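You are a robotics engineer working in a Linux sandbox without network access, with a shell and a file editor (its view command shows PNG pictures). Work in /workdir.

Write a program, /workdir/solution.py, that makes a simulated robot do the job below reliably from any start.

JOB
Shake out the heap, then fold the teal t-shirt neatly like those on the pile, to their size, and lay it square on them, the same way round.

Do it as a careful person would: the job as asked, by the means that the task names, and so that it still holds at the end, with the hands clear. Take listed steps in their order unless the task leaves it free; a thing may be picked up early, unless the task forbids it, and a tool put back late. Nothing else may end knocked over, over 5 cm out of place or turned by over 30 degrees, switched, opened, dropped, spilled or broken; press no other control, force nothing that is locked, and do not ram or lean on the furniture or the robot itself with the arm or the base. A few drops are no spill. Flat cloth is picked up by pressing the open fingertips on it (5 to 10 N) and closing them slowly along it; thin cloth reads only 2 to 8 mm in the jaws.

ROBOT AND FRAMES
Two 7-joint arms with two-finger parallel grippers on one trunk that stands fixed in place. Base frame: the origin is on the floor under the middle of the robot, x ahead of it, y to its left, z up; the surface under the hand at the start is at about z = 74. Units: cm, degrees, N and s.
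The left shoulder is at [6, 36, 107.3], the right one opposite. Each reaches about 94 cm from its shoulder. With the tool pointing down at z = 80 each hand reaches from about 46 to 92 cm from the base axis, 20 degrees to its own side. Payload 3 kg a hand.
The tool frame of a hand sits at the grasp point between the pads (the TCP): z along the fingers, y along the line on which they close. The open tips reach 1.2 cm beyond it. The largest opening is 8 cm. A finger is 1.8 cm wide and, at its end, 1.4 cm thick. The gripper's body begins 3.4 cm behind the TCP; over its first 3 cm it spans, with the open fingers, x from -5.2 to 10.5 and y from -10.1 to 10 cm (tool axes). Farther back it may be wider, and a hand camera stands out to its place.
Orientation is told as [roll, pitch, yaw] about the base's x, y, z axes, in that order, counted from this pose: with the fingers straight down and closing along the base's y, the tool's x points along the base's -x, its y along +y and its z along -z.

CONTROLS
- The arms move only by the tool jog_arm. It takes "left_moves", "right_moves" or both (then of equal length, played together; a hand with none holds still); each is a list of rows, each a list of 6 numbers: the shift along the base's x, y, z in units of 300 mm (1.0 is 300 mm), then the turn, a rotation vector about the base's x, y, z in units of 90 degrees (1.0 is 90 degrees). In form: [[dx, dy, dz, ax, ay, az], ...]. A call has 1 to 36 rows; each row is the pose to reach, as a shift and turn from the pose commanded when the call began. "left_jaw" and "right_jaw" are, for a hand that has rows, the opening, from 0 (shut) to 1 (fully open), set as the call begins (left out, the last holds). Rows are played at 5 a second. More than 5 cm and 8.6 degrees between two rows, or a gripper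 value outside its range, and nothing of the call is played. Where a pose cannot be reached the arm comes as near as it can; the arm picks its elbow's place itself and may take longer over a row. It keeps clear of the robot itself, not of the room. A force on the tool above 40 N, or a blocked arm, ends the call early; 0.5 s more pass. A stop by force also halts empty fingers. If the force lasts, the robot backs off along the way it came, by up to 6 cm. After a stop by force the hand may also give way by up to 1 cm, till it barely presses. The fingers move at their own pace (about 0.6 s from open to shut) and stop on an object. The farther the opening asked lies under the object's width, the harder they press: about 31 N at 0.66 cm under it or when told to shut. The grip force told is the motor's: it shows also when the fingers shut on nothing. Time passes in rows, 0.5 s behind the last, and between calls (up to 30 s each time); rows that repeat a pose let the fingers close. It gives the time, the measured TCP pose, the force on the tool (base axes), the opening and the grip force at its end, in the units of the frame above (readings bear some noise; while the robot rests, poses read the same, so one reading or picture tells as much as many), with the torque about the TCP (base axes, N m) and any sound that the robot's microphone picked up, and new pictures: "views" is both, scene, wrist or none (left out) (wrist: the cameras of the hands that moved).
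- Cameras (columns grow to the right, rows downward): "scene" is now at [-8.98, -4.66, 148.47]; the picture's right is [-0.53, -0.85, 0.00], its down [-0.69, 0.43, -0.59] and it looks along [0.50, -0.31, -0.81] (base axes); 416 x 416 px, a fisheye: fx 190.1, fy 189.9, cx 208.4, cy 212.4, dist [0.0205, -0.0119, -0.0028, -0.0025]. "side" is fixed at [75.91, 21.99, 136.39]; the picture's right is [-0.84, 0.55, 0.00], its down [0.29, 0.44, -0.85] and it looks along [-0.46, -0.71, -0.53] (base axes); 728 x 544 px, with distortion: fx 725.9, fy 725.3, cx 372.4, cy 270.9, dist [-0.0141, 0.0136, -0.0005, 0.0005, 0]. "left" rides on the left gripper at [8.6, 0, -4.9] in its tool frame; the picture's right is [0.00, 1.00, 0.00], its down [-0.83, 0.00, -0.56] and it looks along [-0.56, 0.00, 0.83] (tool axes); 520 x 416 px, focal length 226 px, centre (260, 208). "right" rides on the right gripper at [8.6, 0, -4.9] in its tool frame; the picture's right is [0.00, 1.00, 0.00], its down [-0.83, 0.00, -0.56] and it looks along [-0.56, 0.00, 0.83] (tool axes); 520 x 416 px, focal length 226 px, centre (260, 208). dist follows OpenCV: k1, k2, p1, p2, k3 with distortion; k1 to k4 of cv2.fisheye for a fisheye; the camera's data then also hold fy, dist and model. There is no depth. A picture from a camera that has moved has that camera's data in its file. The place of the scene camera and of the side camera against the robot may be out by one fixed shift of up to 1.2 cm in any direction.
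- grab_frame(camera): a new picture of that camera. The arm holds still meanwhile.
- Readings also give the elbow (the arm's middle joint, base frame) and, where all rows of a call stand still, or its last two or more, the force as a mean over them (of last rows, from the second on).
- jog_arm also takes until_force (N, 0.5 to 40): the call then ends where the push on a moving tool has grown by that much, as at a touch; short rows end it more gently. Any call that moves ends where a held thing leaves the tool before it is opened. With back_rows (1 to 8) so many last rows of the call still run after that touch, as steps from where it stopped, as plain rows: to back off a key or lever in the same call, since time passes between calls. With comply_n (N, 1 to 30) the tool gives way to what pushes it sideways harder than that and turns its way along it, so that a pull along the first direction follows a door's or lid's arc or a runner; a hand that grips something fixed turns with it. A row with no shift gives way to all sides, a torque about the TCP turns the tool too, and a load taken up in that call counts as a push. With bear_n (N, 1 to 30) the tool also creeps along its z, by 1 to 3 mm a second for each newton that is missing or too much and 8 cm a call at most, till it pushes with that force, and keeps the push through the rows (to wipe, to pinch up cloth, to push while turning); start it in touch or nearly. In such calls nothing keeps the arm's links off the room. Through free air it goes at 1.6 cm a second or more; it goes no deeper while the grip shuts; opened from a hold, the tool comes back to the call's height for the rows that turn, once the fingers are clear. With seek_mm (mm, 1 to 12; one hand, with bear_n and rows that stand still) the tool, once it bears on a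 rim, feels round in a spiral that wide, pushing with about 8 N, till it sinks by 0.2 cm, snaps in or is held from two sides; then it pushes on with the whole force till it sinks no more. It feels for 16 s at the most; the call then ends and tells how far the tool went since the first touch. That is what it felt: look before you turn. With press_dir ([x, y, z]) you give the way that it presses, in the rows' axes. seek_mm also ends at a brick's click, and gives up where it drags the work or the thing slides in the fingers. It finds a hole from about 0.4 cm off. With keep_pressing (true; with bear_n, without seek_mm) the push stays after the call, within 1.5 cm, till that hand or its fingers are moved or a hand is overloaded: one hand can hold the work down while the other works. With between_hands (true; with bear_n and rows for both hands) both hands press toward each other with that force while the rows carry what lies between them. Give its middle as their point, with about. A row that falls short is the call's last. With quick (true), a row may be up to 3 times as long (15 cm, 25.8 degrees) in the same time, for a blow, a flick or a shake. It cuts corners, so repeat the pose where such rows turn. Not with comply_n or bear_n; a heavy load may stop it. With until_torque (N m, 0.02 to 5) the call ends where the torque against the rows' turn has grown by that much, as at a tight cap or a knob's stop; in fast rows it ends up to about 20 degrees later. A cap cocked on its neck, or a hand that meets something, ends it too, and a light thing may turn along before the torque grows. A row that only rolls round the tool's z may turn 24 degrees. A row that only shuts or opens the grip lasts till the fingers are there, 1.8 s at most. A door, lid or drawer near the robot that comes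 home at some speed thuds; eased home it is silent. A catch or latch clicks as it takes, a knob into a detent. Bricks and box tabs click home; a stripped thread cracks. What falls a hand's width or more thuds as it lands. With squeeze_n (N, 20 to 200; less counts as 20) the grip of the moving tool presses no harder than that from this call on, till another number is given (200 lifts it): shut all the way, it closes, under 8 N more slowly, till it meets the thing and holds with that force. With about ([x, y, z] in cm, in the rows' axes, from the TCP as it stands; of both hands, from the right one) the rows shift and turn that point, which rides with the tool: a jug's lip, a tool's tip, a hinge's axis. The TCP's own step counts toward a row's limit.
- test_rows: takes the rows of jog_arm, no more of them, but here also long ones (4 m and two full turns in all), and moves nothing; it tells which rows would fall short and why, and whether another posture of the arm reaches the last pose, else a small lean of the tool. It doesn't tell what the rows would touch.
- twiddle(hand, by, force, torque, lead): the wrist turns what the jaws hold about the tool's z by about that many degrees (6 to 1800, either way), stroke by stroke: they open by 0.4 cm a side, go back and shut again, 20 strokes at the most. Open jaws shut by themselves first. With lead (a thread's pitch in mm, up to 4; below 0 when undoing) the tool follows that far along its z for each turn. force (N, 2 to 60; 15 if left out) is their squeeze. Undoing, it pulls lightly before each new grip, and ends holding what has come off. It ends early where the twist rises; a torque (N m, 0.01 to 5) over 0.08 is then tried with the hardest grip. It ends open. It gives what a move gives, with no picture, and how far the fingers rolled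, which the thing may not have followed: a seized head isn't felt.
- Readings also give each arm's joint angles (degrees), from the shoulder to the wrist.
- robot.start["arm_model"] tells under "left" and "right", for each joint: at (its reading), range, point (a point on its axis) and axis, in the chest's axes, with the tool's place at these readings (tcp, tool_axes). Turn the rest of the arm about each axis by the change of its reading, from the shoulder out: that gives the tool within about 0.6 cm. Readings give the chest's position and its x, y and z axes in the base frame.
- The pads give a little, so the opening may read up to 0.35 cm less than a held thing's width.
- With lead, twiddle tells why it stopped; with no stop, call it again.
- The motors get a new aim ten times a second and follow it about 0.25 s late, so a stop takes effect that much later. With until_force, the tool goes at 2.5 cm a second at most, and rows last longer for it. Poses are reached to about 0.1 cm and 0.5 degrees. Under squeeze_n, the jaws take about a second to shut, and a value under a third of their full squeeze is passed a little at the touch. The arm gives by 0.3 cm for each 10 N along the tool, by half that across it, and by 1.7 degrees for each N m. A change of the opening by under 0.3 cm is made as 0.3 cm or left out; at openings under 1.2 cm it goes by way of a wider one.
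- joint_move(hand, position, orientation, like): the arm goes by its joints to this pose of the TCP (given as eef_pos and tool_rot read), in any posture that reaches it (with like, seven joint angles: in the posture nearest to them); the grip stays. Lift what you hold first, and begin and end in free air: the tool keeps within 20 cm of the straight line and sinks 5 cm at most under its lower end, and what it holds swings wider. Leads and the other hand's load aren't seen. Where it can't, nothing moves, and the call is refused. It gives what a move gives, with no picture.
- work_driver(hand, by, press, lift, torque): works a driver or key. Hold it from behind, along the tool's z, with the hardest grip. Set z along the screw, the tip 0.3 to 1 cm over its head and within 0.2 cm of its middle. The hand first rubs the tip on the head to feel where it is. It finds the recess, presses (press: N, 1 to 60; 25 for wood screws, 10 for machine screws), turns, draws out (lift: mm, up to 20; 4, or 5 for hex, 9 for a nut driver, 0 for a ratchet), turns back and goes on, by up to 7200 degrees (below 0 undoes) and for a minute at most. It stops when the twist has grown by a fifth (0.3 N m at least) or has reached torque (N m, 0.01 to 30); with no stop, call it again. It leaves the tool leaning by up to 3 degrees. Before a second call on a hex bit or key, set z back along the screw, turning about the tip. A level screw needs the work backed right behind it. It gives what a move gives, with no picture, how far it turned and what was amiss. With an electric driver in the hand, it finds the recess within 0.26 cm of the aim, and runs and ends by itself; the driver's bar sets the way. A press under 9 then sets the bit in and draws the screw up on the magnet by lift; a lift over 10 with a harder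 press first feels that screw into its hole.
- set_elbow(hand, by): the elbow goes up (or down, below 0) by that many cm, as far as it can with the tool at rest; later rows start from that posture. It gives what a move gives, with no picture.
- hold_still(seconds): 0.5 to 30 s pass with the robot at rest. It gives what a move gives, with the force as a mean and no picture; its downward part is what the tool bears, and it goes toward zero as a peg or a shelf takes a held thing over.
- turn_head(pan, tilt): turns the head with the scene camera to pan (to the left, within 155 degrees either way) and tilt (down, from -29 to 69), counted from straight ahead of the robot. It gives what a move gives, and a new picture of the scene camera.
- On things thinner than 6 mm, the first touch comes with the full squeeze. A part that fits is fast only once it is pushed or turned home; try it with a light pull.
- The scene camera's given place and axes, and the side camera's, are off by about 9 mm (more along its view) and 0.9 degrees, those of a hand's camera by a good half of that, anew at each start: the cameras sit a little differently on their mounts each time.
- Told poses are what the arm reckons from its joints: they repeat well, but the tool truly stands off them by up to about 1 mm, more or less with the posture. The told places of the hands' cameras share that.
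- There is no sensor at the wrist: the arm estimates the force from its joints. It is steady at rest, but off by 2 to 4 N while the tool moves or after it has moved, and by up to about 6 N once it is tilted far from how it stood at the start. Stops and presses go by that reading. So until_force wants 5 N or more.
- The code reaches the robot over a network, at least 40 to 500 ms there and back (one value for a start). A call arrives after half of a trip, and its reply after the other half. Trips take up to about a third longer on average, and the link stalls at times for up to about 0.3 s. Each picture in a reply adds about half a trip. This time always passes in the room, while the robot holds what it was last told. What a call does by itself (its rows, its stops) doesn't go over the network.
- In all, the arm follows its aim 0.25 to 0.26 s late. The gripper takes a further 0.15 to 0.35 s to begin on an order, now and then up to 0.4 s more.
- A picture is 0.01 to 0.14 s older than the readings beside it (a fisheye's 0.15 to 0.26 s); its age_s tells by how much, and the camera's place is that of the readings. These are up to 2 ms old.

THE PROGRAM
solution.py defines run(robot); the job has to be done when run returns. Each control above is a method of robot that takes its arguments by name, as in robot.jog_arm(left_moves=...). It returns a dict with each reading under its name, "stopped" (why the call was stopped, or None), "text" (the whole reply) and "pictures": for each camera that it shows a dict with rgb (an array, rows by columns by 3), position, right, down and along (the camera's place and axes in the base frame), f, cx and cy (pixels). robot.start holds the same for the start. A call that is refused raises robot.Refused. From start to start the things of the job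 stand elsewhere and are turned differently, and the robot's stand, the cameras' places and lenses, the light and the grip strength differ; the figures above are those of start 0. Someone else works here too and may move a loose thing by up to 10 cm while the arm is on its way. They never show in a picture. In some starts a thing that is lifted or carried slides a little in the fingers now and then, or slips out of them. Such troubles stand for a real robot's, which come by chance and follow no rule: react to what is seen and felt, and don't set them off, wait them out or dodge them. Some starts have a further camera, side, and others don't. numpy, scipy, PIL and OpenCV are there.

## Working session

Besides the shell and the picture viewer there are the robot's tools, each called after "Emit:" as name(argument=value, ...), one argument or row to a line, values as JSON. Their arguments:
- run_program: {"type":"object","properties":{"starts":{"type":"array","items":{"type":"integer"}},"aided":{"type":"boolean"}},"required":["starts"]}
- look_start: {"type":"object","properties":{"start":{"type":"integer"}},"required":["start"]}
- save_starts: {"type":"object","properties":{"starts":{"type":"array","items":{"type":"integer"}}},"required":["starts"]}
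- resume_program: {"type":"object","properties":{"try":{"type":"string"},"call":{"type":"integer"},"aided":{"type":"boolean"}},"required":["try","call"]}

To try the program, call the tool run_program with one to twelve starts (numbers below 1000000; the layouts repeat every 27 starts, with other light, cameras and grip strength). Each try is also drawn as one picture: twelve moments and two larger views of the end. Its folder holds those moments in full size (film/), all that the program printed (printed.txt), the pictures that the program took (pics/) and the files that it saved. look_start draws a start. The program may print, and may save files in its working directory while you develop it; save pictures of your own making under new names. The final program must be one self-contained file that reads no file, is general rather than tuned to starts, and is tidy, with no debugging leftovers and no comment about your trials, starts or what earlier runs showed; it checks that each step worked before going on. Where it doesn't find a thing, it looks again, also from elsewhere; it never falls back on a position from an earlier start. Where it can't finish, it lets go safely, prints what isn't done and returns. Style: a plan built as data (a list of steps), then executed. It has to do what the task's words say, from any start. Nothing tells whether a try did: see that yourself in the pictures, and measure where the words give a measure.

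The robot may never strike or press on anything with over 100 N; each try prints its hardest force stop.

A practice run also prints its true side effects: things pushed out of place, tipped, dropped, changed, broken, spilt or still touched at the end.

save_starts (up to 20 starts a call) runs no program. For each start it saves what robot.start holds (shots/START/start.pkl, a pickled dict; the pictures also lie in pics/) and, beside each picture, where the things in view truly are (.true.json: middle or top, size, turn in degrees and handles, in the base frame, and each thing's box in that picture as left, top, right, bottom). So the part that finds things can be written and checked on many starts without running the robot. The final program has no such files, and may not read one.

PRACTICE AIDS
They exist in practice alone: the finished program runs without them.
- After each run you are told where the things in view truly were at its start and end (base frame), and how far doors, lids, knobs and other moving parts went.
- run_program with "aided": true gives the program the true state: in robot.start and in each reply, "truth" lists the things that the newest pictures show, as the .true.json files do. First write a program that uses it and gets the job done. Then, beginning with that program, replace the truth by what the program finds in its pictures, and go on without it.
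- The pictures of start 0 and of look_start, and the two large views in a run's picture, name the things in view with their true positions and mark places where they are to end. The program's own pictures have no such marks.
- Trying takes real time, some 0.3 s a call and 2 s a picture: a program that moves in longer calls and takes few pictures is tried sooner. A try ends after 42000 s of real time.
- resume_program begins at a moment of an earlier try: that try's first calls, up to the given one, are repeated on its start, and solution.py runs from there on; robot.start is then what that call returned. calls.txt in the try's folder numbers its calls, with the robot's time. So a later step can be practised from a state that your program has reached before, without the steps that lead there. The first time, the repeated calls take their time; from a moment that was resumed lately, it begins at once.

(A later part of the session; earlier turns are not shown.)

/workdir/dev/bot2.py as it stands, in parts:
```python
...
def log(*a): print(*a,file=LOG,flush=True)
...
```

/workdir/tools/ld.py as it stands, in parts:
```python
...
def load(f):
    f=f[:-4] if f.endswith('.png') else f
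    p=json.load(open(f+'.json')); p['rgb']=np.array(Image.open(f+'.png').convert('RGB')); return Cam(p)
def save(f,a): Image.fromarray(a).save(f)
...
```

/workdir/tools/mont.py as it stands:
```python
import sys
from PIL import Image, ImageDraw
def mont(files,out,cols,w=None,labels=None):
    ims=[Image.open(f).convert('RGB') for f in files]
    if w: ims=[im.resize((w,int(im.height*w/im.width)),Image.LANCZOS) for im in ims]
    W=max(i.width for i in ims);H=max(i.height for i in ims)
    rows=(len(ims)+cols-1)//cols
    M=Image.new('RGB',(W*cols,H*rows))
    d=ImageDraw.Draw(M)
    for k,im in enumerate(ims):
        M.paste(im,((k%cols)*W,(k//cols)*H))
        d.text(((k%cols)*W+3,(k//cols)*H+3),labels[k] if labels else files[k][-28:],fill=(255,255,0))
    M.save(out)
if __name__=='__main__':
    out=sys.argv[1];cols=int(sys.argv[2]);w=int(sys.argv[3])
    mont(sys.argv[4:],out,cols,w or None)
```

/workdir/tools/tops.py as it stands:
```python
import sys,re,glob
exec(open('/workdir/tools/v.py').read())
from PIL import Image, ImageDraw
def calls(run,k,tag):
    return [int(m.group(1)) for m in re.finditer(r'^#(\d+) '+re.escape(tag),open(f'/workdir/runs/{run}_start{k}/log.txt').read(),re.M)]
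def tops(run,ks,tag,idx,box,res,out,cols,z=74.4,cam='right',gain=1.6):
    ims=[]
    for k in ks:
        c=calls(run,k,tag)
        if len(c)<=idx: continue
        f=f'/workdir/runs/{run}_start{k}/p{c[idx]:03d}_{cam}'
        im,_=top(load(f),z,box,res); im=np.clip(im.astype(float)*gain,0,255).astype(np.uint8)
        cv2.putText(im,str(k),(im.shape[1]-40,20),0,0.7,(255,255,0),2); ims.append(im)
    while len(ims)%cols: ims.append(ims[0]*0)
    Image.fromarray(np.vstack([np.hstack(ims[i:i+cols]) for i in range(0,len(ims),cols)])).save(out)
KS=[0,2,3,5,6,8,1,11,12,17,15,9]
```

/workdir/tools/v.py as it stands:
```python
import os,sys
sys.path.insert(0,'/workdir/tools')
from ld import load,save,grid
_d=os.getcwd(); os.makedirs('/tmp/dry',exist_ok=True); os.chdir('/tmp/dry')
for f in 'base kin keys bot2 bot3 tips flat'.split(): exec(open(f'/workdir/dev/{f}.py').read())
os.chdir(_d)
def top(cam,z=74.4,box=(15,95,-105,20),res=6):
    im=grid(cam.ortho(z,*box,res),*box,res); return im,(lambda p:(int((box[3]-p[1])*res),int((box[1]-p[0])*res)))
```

View /tmp/m23.png

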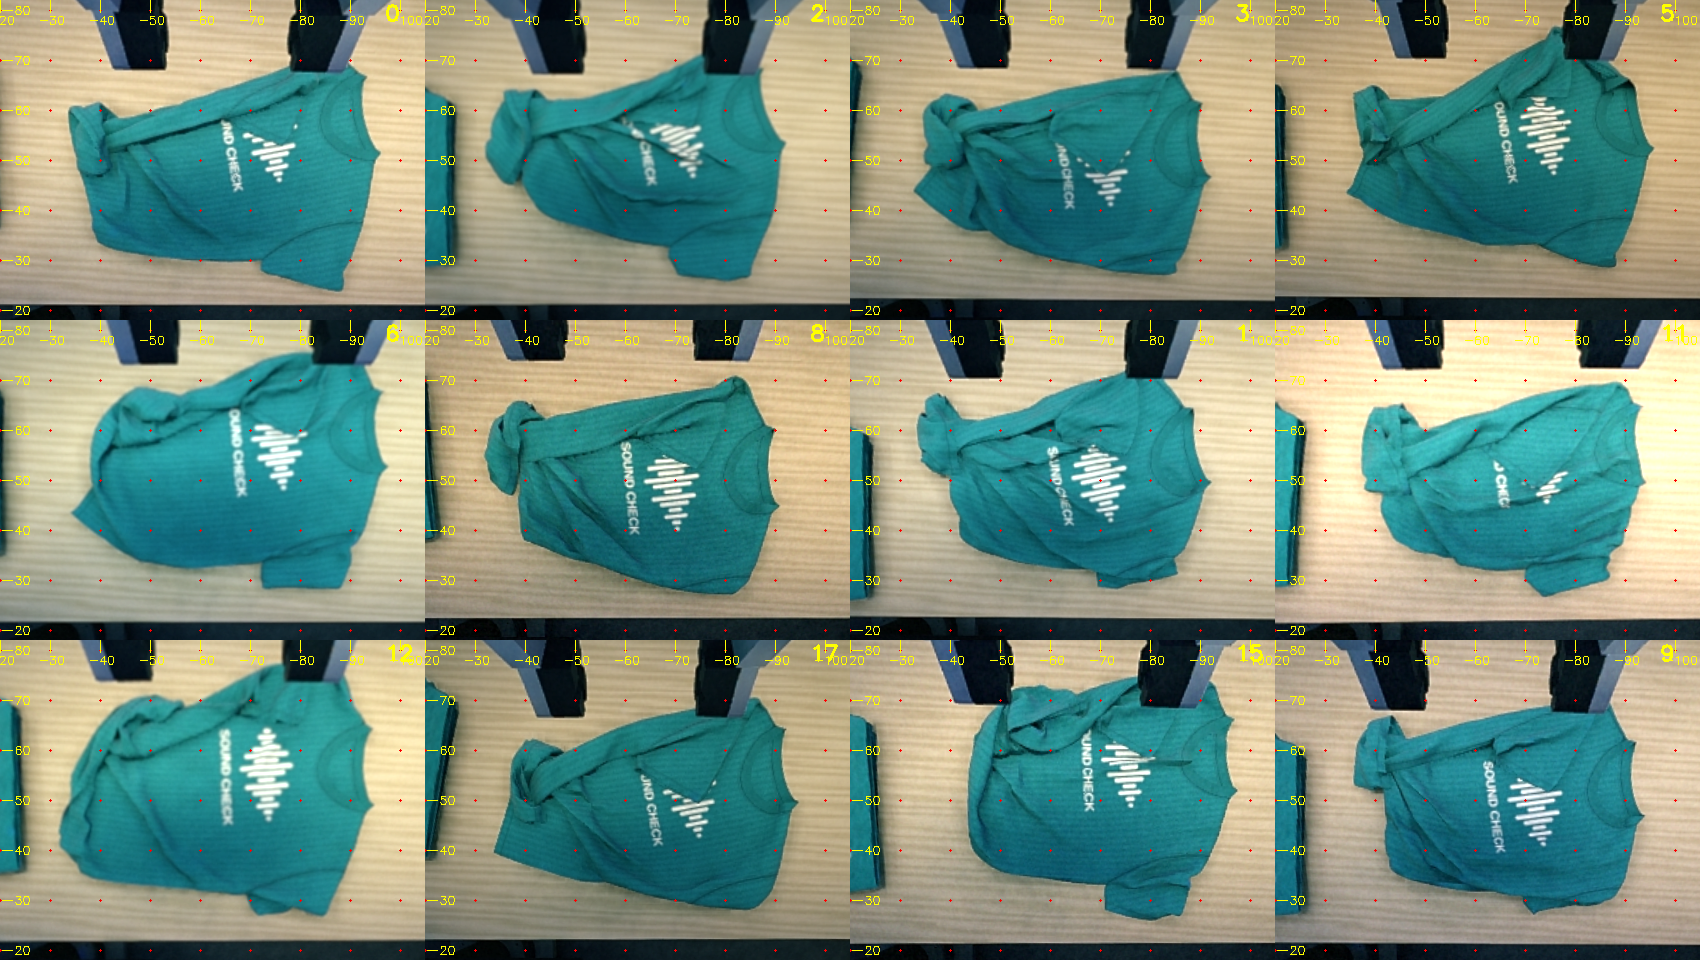

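View /tmp/m24.png

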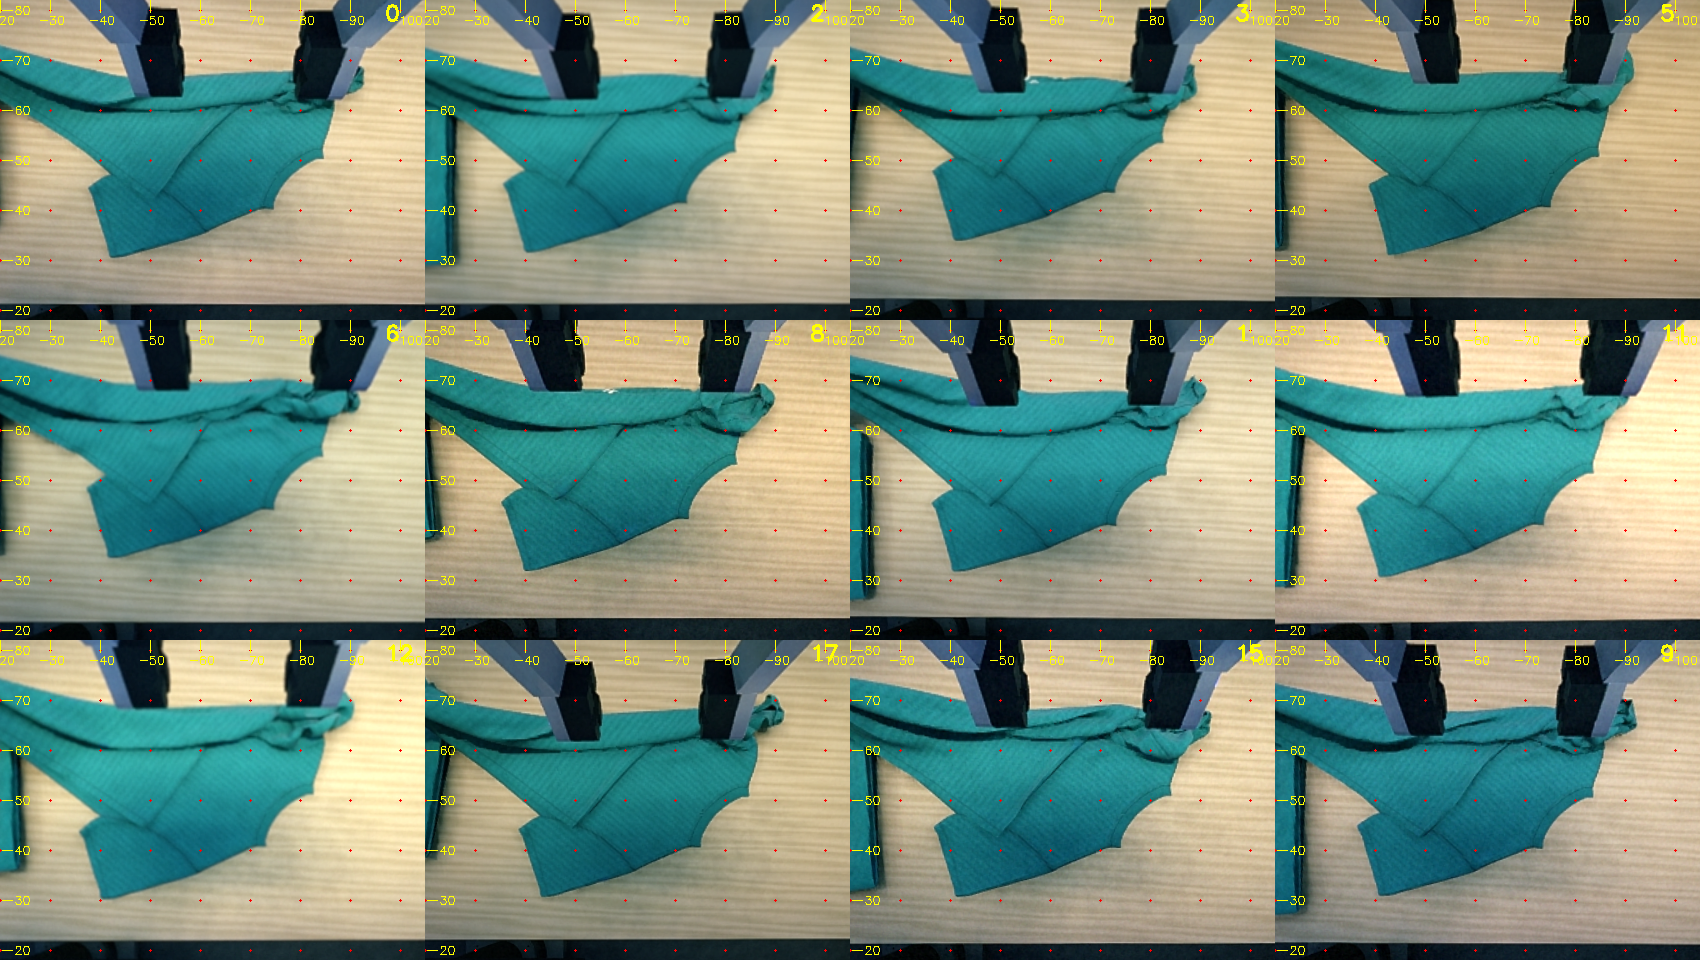

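```bash
cd /workdir; grep -v "^      J" runs/020_start12/log.txt | sed -n '/^#19/,$p' | cut -c1-220; cd runs/020_start12; python ../../tools/mont.py /tmp/m25.png 4 420 $(ls p02[1-9]*.png p03*.png p04*.png | grep -v scene)
```

```text
#19 release+look t=55.3 w=154  | l [40.07, -9.87, 100.09] F[0.3, -0.4, -1.8] o3.58 | r [42.02, -64.04, 127.89] F[1.6, 0.9, -0.6] o3.62
    T [[67.9, -57.1, 75.5], [41.3, -37.4, 74.2], [32.5, -84.4, 74.1], [66.8, -80.2, 74.5]] neck [56.4, -92.4, 74.2] open 0.65 top 79.0
    P [52.9, -11.3, 76.9] -87.0
collar [ 55.93072233 -93.96344254] -86.87459999253645 0.13950908206749277 truth [ 56.21921775 -94.09036025] -96.10451916462202
side seam 13.600000000000001
hem 9.5
A [ 42.66943199 -86.30980428] C [ 48.10353367 -35.49956379]
shoulder 9.9
#20 AC near t=58.3 w=51  | l [48.06, -35.56, 76.75] F[-0.9, -0.4, 0.7] o6.46 | r [42.44, -88.65, 76.53] F[2.2, 1.5, -0.9] o6.53
#21 AC press t=59.9 w=126  | l [48.03, -35.99, 75.73] F[-1.7, 1.0, 4.8] o6.46 | r [42.42, -88.66, 75.46] F[-0.4, 2.9, 6.2] o6.5
    T [[67.9, -57.1, 75.5], [41.6, -37.4, 74.2], [32.5, -84.4, 74.1], [66.8, -80.2, 74.5]] neck [56.4, -92.4, 74.2] open 0.65 top 79.0
    P [52.9, -11.3, 76.9] -87.0
#22 AC shut t=65.6 w=345  | l [48.09, -36.06, 75.72] F[1.2, -1.2, 7.4] o0.64 | r [42.43, -88.68, 75.46] F[0.0, 2.6, 6.7] o0.51
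    T [[68.9, -54.9, 75.0], [43.5, -37.5, 74.1], [33.2, -84.5, 74.1], [65.2, -80.8, 74.5]] neck [53.6, -92.4, 74.2] open 0.63 top 78.9
    P [52.9, -11.3, 76.9] -87.0
#23 flap hang t=70.0 w=205  | l [36.49, 2.9, 133.52] F[0.0, -0.4, -0.8] o0.61 | r [56.68, -46.92, 132.1] F[0.4, 2.3, -2.0] o0.48
    T [[42.2, 8.6, 101.9], [35.2, 7.3, 123.3], [54.4, -44.3, 110.5], [55.6, -35.8, 84.0]] neck [58.1, -49.7, 118.5] open 0.15 top 135.0
#24 grab_frame t=70.0 w=13  | l [36.49, 2.9, 133.52] F[0.0, -0.4, -0.8] o0.61 | r [56.68, -46.92, 132.1] F[0.4, 2.3, -2.0] o0.48
    T [[43.5, 8.9, 102.2], [35.3, 7.5, 123.3], [54.1, -44.5, 110.5], [56.0, -35.8, 84.0]] neck [58.0, -49.7, 118.5] open 0.15 top 135.0
#25 side lay t=75.9 w=363  | l [36.36, 2.74, 81.47] F[1.0, 1.1, -0.1] o0.61 | r [56.43, -47.09, 80.11] F[-1.5, 2.0, 0.7] o0.48
    T [[58.8, 8.3, 74.2], [41.0, 8.1, 74.2], [72.9, -37.0, 74.8], [55.0, -31.9, 74.1]] neck [68.6, -45.2, 74.7] open 0.37 top 82.7
    P [52.9, -11.3, 76.9] -87.0
#26 grab_frame t=75.9 w=15  | l [36.36, 2.74, 81.47] F[1.0, 1.1, -0.1] o0.61 | r [56.43, -47.09, 80.11] F[-1.5, 2.0, 0.7] o0.48
    T [[58.8, 8.3, 74.2], [41.0, 8.1, 74.2], [72.9, -37.0, 74.8], [55.0, -31.9, 74.1]] neck [68.6, -45.2, 74.6] open 0.37 top 82.7
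    P [52.9, -11.3, 76.9] -87.0
#27 release+look t=80.4 w=146  | l [30.02, 29.94, 115.06] F[0.4, -1.0, -1.6] o3.58 | r [52.01, -26.16, 127.98] F[0.1, -0.4, -0.1] o3.58
    T [[58.8, 8.3, 74.2], [42.0, 8.2, 74.1], [73.0, -36.9, 74.8], [54.9, -31.8, 74.1]] neck [69.0, -44.9, 74.2] open 0.38 top 81.4
collar at 35.13533048060842 lateral 0.48651081061706286
#28 length near t=84.1 w=38  | l [66.1, -9.1, 80.96] F[0.4, -0.2, 0.2] o6.5 | r [45.38, -17.46, 80.97] F[-1.0, 1.0, -0.7] o6.46
#29 length press t=85.7 w=93  | l [65.92, -9.18, 79.42] F[-2.0, 1.2, 4.9] o6.5 | r [45.52, -17.34, 79.28] F[0.0, 1.2, 0.2] o6.46
    T [[58.8, 8.3, 74.2], [42.0, 8.2, 74.1], [73.0, -36.9, 74.8], [54.9, -31.8, 74.1]] neck [69.0, -44.9, 74.2] open 0.38 top 81.4
    P [52.9, -11.3, 76.9] -87.0
#30 length shut t=89.6 w=236  | l [65.91, -9.3, 79.24] F[-1.5, 1.4, 10.6] o0.45 | r [45.52, -17.37, 78.92] F[-4.1, -0.7, 9.5] o0.0
    T [[60.0, 6.1, 74.2], [43.2, 8.3, 74.2], [74.1, -34.8, 74.8], [55.2, -31.0, 74.1]] neck [70.4, -42.9, 74.2] open 0.38 top 81.5
    P [52.9, -11.3, 76.7] -87.0
MISS ['right']
#31 reopen t=90.9 w=66  | l [65.93, -9.31, 79.38] F[-2.6, 1.2, 13.8] o0.45 | r [45.55, -17.32, 80.62] F[0.0, 0.9, -2.3] o8.0
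#32 press again t=92.9 w=91  | l [65.92, -9.3, 79.25] F[-0.8, -0.2, 9.8] o0.45 | r [45.71, -17.33, 78.93] F[-3.6, -2.0, 8.5] o8.0
    T [[60.0, 6.1, 74.2], [43.2, 8.3, 74.2], [74.1, -34.8, 74.8], [55.2, -31.0, 74.1]] neck [70.4, -42.9, 74.2] open 0.38 top 81.5
    P [52.9, -11.4, 76.8] -88.0
#33 shut again t=94.3 w=70  | l [65.95, -9.3, 79.24] F[0.4, -0.1, 9.3] o0.45 | r [45.7, -17.28, 78.92] F[-1.1, -2.4, 9.7] o0.0
    T [[60.2, 6.0, 74.2], [43.4, 8.4, 74.2], [74.1, -34.8, 74.8], [55.2, -31.0, 74.1]] neck [70.4, -42.9, 74.2] open 0.37 top 81.5
    P [52.9, -11.3, 76.7] -88.0
#34 length hang t=98.4 w=162  | l [69.76, 0.8, 118.19] F[0.5, -0.2, -1.6] o0.38 | r [71.13, -21.43, 118.54] F[-2.4, 2.9, 1.4] o0.0
    T [[72.4, 4.5, 87.3], [66.2, -4.5, 78.1], [71.9, 1.0, 84.7], [70.0, -9.7, 86.9]] neck [71.4, -0.5, 82.8] open 0.09 top 119.1
#35 grab_frame t=98.4 w=13  | l [69.76, 0.8, 118.19] F[0.5, -0.2, -1.6] o0.38 | r [71.13, -21.43, 118.54] F[-2.4, 2.9, 1.4] o0.0
    T [[72.8, 4.7, 87.4], [66.4, -4.3, 78.1], [71.8, 1.5, 84.7], [69.4, -9.0, 86.8]] neck [71.0, 0.0, 82.9] open 0.09 top 119.1
#36 length lay t=103.1 w=179  | l [36.08, -1.08, 81.29] F[0.9, -0.1, 0.7] o0.38 | r [37.19, -23.19, 81.3] F[-0.5, 1.3, 0.2] o0.0
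    T [[63.1, 5.0, 76.2], [62.6, -3.8, 78.7], [67.6, 2.7, 77.7], [64.4, -9.6, 78.6]] neck [68.7, 1.5, 77.1] open 0.19 top 84.8
    P [52.9, -11.3, 76.9] -88.0
#37 grab_frame t=103.1 w=7  | l [36.08, -1.08, 81.29] F[0.9, -0.1, 0.7] o0.38 | r [37.19, -23.19, 81.3] F[-0.5, 1.3, 0.2] o0.0
    T [[63.1, 5.0, 76.2], [62.6, -3.8, 78.7], [67.6, 2.7, 77.7], [64.4, -9.6, 78.6]] neck [68.7, 1.5, 77.1] open 0.19 top 84.8
    P [52.9, -11.3, 76.9] -88.0
#38 release+look t=108.1 w=75  | l [35.99, 29.99, 115.07] F[-0.5, -1.3, -0.8] o3.58 | r [48.96, -13.31, 116.08] F[1.4, -1.4, -2.6] o3.58
    T [[63.2, 5.0, 76.0], [62.8, -3.8, 78.6], [67.7, 2.7, 77.7], [64.7, -9.4, 78.3]] neck [68.7, 1.5, 77.0] open 0.19 top 84.8
    P [52.9, -11.3, 76.9] -88.0
#39 grab_frame t=108.1 w=2  | l [35.99, 29.99, 115.07] F[-0.5, -1.3, -0.8] o3.58 | r [48.96, -13.31, 116.08] F[1.4, -1.4, -2.6] o3.58
    T [[63.2, 5.0, 76.0], [62.8, -3.8, 78.6], [67.7, 2.7, 77.7], [64.7, -9.4, 78.3]] neck [68.7, 1.5, 77.0] open 0.19 top 84.8
    P [52.9, -11.3, 76.9] -88.0
#40 jog_arm t=110.6 w=5  | l [36.0, 29.97, 115.07] F[-0.6, -1.5, -0.1] o3.58 | r [52.93, -43.36, 97.92] F[0.5, 1.3, 2.2] o3.58
    T [[63.2, 5.0, 76.0], [62.8, -3.8, 78.6], [67.7, 2.7, 77.7], [64.7, -9.4, 78.3]] neck [68.7, 1.5, 77.0] open 0.19 top 84.8
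    P [52.9, -11.3, 76.9] -88.0
```

View /tmp/m25.png

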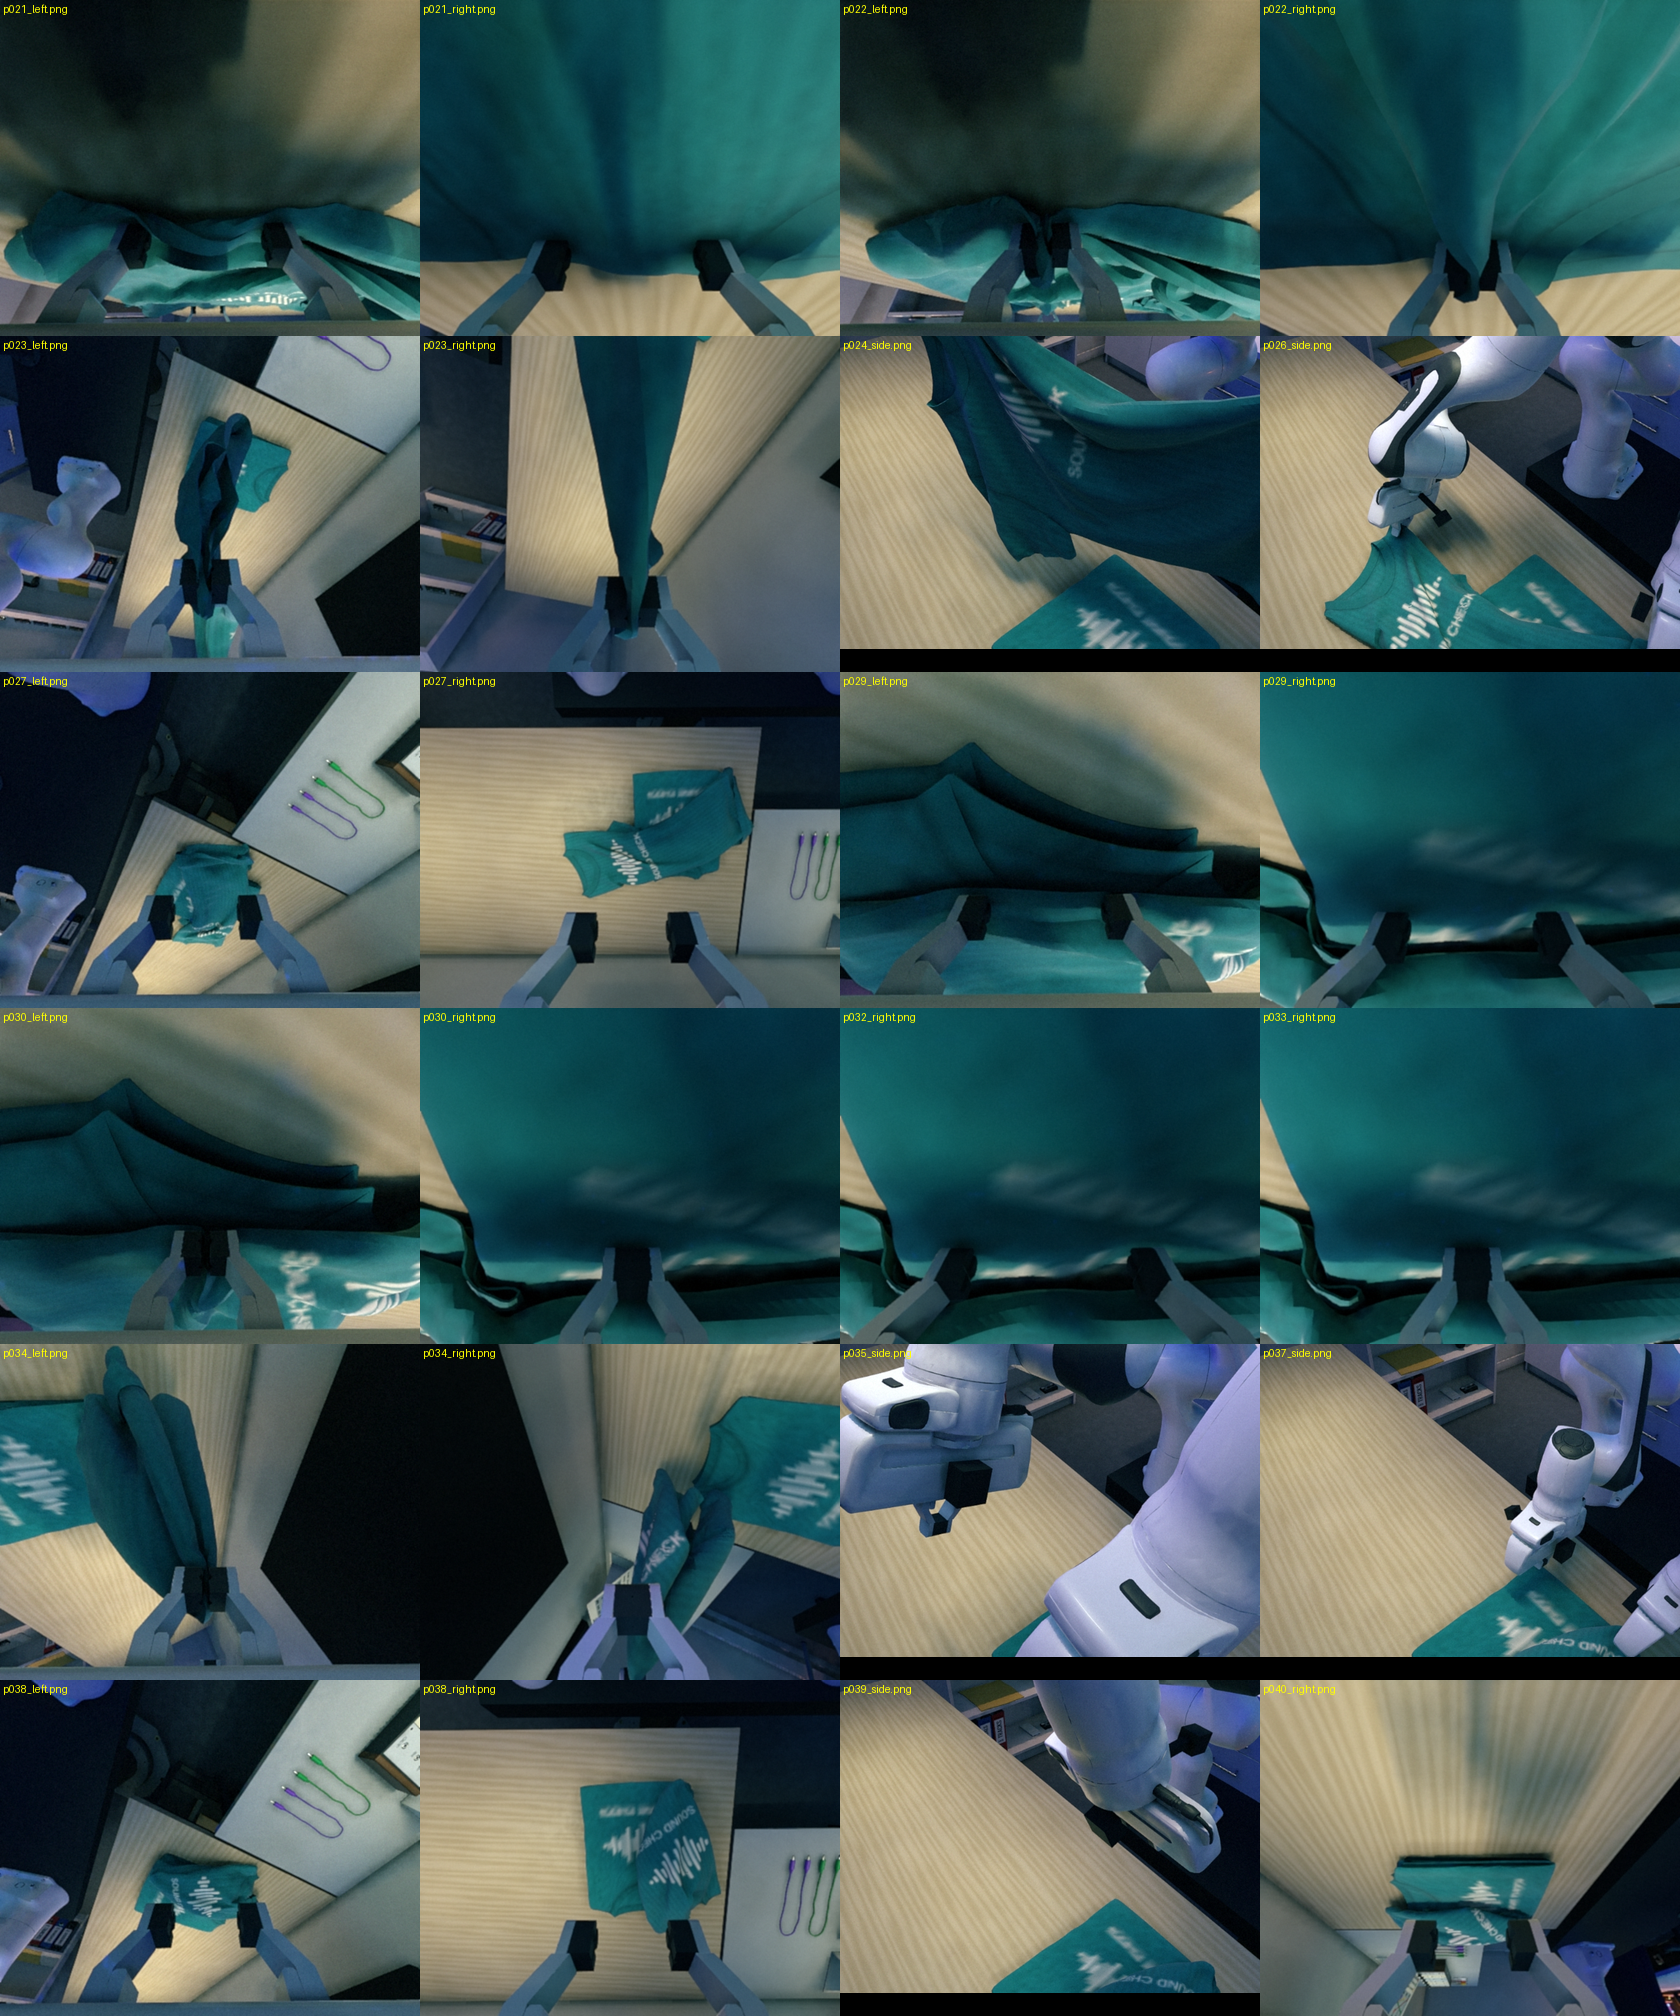

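```bash
cd /workdir; python - <<'E'
exec(open('/workdir/tools/tops.py').read())
c=load('runs/020_start12/p027_right'); a,_=top(c,76,(20,90,-65,20),9); a=np.clip(a*1.5,0,255).astype(np.uint8)
c=load('runs/020_start12/p019_right'); b,_=top(c,74.4,(20,90,-105,-20),9); b=np.clip(b*1.2,0,255).astype(np.uint8)
save('/tmp/m26.png',np.hstack([a,b]))
E
python tools/mont.py /tmp/m27.png 3 560 runs/020_start12/p023_scene.png runs/020_start12/p024_side.png runs/020_start12/p026_side.png runs/020_start12/p016_scene.png runs/020_start0/p016_scene.png runs/020_start12/p010_scene.png
```

```text
(no output)
```

View /tmp/m26.png

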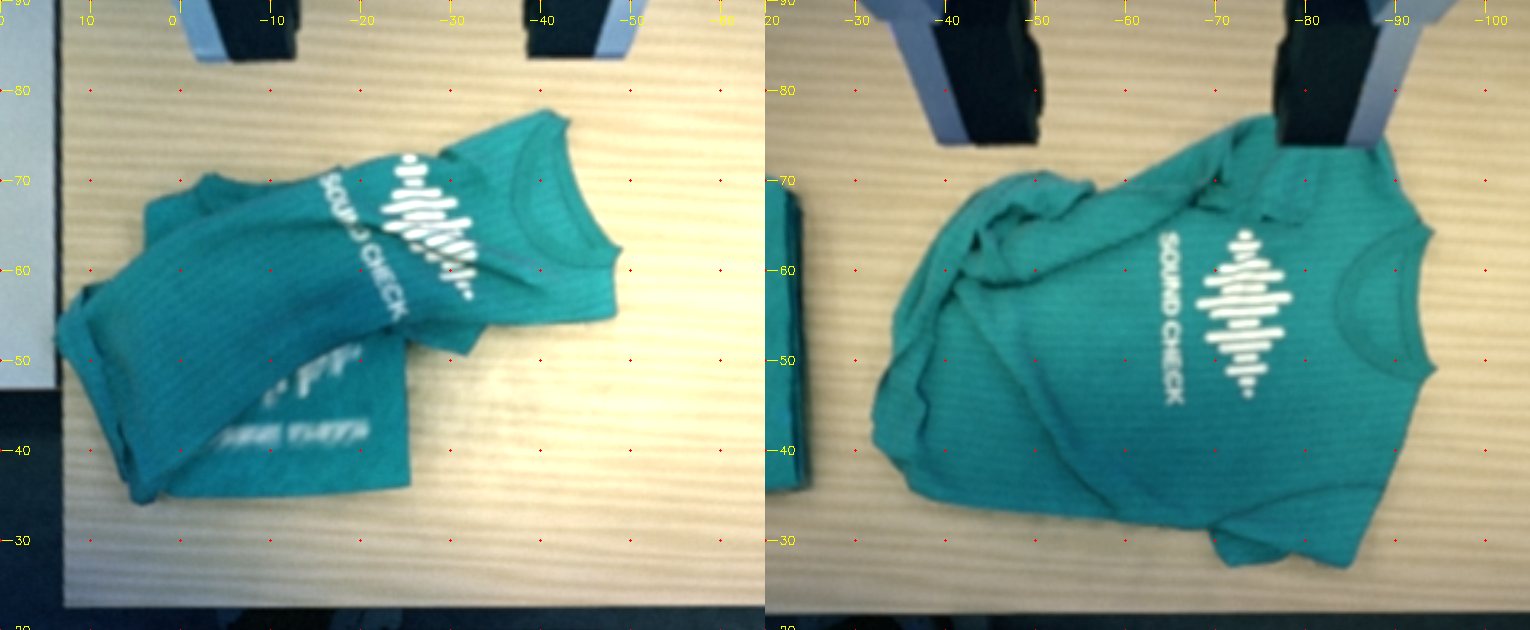

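View /tmp/m27.png

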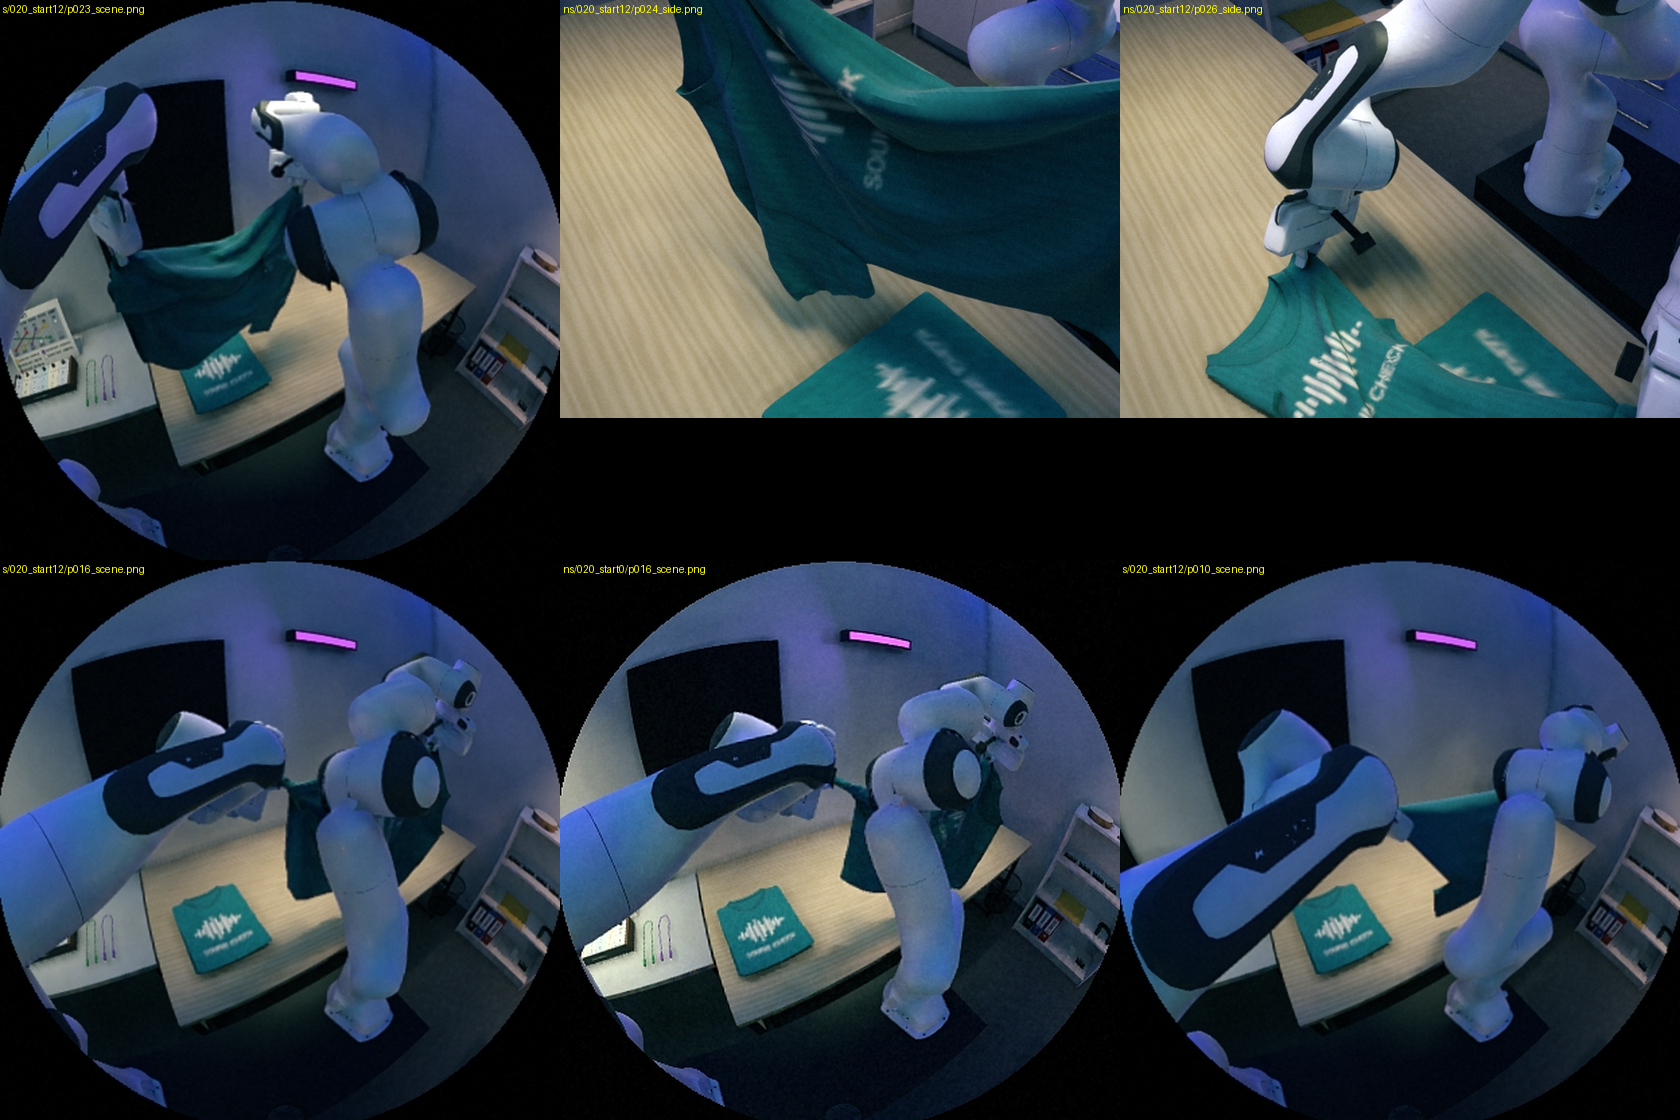

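```bash
cd /workdir; grep -n "until_force" dev/*.py | cut -c1-200; for k in 0 2 3 5 6 8 1 11 12 17 15 9; do grep -A2 -E "^#[0-9]+ side hang" runs/020_start$k/log.txt | grep -v "  J" | tr '\n' ' ' | sed 's/F\[[^]]*\]//g' | cut -c1-260; echo; done
python - <<'E'
from PIL import Image
import numpy as np,re
ims=[]
for k in [0,2,3,5,6,8,1,11,12,17,15,9]:
    n=int(re.search(r'^#(\d+) side hang',open(f'/workdir/runs/020_start{k}/log.txt').read(),re.M).group(1))
    a=np.array(Image.open(f'/workdir/runs/020_start{k}/p{n:03d}_scene.png').convert('RGB').crop((170,110,350,280)).resize((420,396),Image.BICUBIC)).astype(float)
    ims.append(np.clip(255*(a/255)**0.6,0,255).astype(np.uint8))
Image.fromarray(np.vstack([np.hstack(ims[i:i+4]) for i in (0,4,8)])).save('/tmp/m28.png')
E
```

```text
dev/e2.py:8:        b.go('right',([45,-75,73],None),until_force=5,step=1)
dev/e2.py:21:        b.go('left',([c[0],c[1],76],None),until_force=5,step=1)
dev/e2.py:26:        b.go('left',([c[0],c[1]+11,78.3],None),until_force=8,step=1,views='wrist')
#16 side hang t=53.1 w=421  | l [40.34, -30.52, 130.09]  o0.37 | r [30.98, -81.98, 131.98]  o0.41     T [[42.3, -30.2, 129.7], [46.4, -37.2, 93.1], [25.7, -84.8, 79.5], [27.6, -76.2, 117.3]] neck [25.6, -90.0, 117.3] open 0.11 top 133.2 

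#19 side hang t=51.9 w=391  | l [40.45, -30.59, 130.09]  o0.38 | r [30.89, -80.93, 134.93]  o0.36     T [[42.9, -28.5, 129.0], [38.7, -43.9, 99.1], [28.5, -81.1, 80.2], [28.2, -76.8, 122.8]] neck [27.5, -89.9, 117.0] open 0.12 top 136.2 

#16 side hang t=45.8 w=410  | l [40.36, -30.52, 130.07]  o0.34 | r [31.01, -82.93, 129.1]  o0.2     T [[42.4, -27.2, 131.7], [34.9, -32.0, 96.4], [31.0, -78.4, 76.3], [27.1, -72.1, 110.1]] neck [29.4, -86.7, 113.8] open 0.13 top 132.4 

#16 side hang t=54.0 w=493  | l [40.43, -30.54, 130.06]  o0.24 | r [30.88, -79.15, 138.08]  o0.41     T [[41.5, -28.4, 132.5], [33.9, -38.9, 94.7], [29.4, -84.1, 81.6], [26.1, -74.7, 130.3]] neck [23.1, -85.2, 117.6] open 0.12 top 139.1 

#16 side hang t=51.5 w=424  | l [40.44, -30.47, 129.88]  o0.27 | r [31.05, -80.89, 134.85]  o0.36     T [[40.7, -27.3, 131.4], [44.7, -33.1, 94.5], [35.5, -86.1, 81.9], [27.4, -77.9, 121.6]] neck [28.0, -89.3, 118.9] open 0.15 top 136.3 

#16 side hang t=44.6 w=463  | l [40.34, -30.56, 130.13]  o0.39 | r [31.0, -81.91, 132.09]  o0.18     T [[43.1, -27.8, 131.4], [40.0, -49.1, 97.4], [31.5, -75.9, 75.6], [29.3, -75.0, 115.4]] neck [29.3, -86.7, 112.1] open 0.13 top 132.3 

#16 side hang t=47.8 w=424  | l [40.42, -30.51, 130.06]  o0.35 | r [31.01, -80.94, 135.11]  o0.23     T [[42.1, -27.2, 131.5], [36.9, -50.7, 97.6], [31.4, -80.1, 78.2], [28.1, -76.3, 119.7]] neck [26.9, -86.9, 115.4] open 0.14 top 134.5 

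#16 side hang t=51.0 w=453  | l [40.33, -30.56, 130.09]  o0.45 | r [31.02, -82.95, 129.13]  o0.2     T [[41.8, -27.1, 131.8], [46.4, -37.0, 98.3], [29.0, -79.6, 77.7], [29.0, -72.5, 108.1]] neck [30.3, -87.4, 115.3] open 0.13 top 132.1 

#16 side hang t=45.1 w=435  | l [40.35, -30.49, 130.11]  o0.26 | r [30.83, -79.2, 138.08]  o0.32     T [[41.9, -27.5, 129.7], [43.2, -36.5, 92.1], [29.8, -81.5, 78.8], [27.0, -75.9, 129.2]] neck [23.8, -85.6, 115.7] open 0.11 top 138.1 

#16 side hang t=47.9 w=502  | l [40.46, -30.47, 130.02]  o0.29 | r [31.02, -81.98, 132.08]  o0.22     T [[42.6, -29.7, 131.0], [40.3, -31.2, 94.8], [36.6, -83.2, 79.5], [28.6, -75.3, 112.4]] neck [30.6, -88.3, 116.7] open 0.16 top 132.0 

#16 side hang t=46.0 w=494  | l [40.48, -30.52, 130.11]  o0.3 | r [30.96, -80.91, 134.97]  o0.39     T [[43.1, -29.6, 129.7], [41.2, -49.6, 98.5], [36.6, -84.8, 81.2], [27.7, -77.8, 122.6]] neck [28.4, -90.6, 117.6] open 0.17 top 136.5 

#16 side hang t=51.8 w=380  | l [40.39, -30.5, 130.04]  o0.38 | r [30.96, -81.95, 132.1]  o0.21     T [[43.0, -30.5, 129.2], [35.4, -51.8, 96.6], [29.1, -80.6, 76.9], [30.2, -75.3, 114.7]] neck [28.2, -87.8, 114.7] open 0.12 top 131.5 
```

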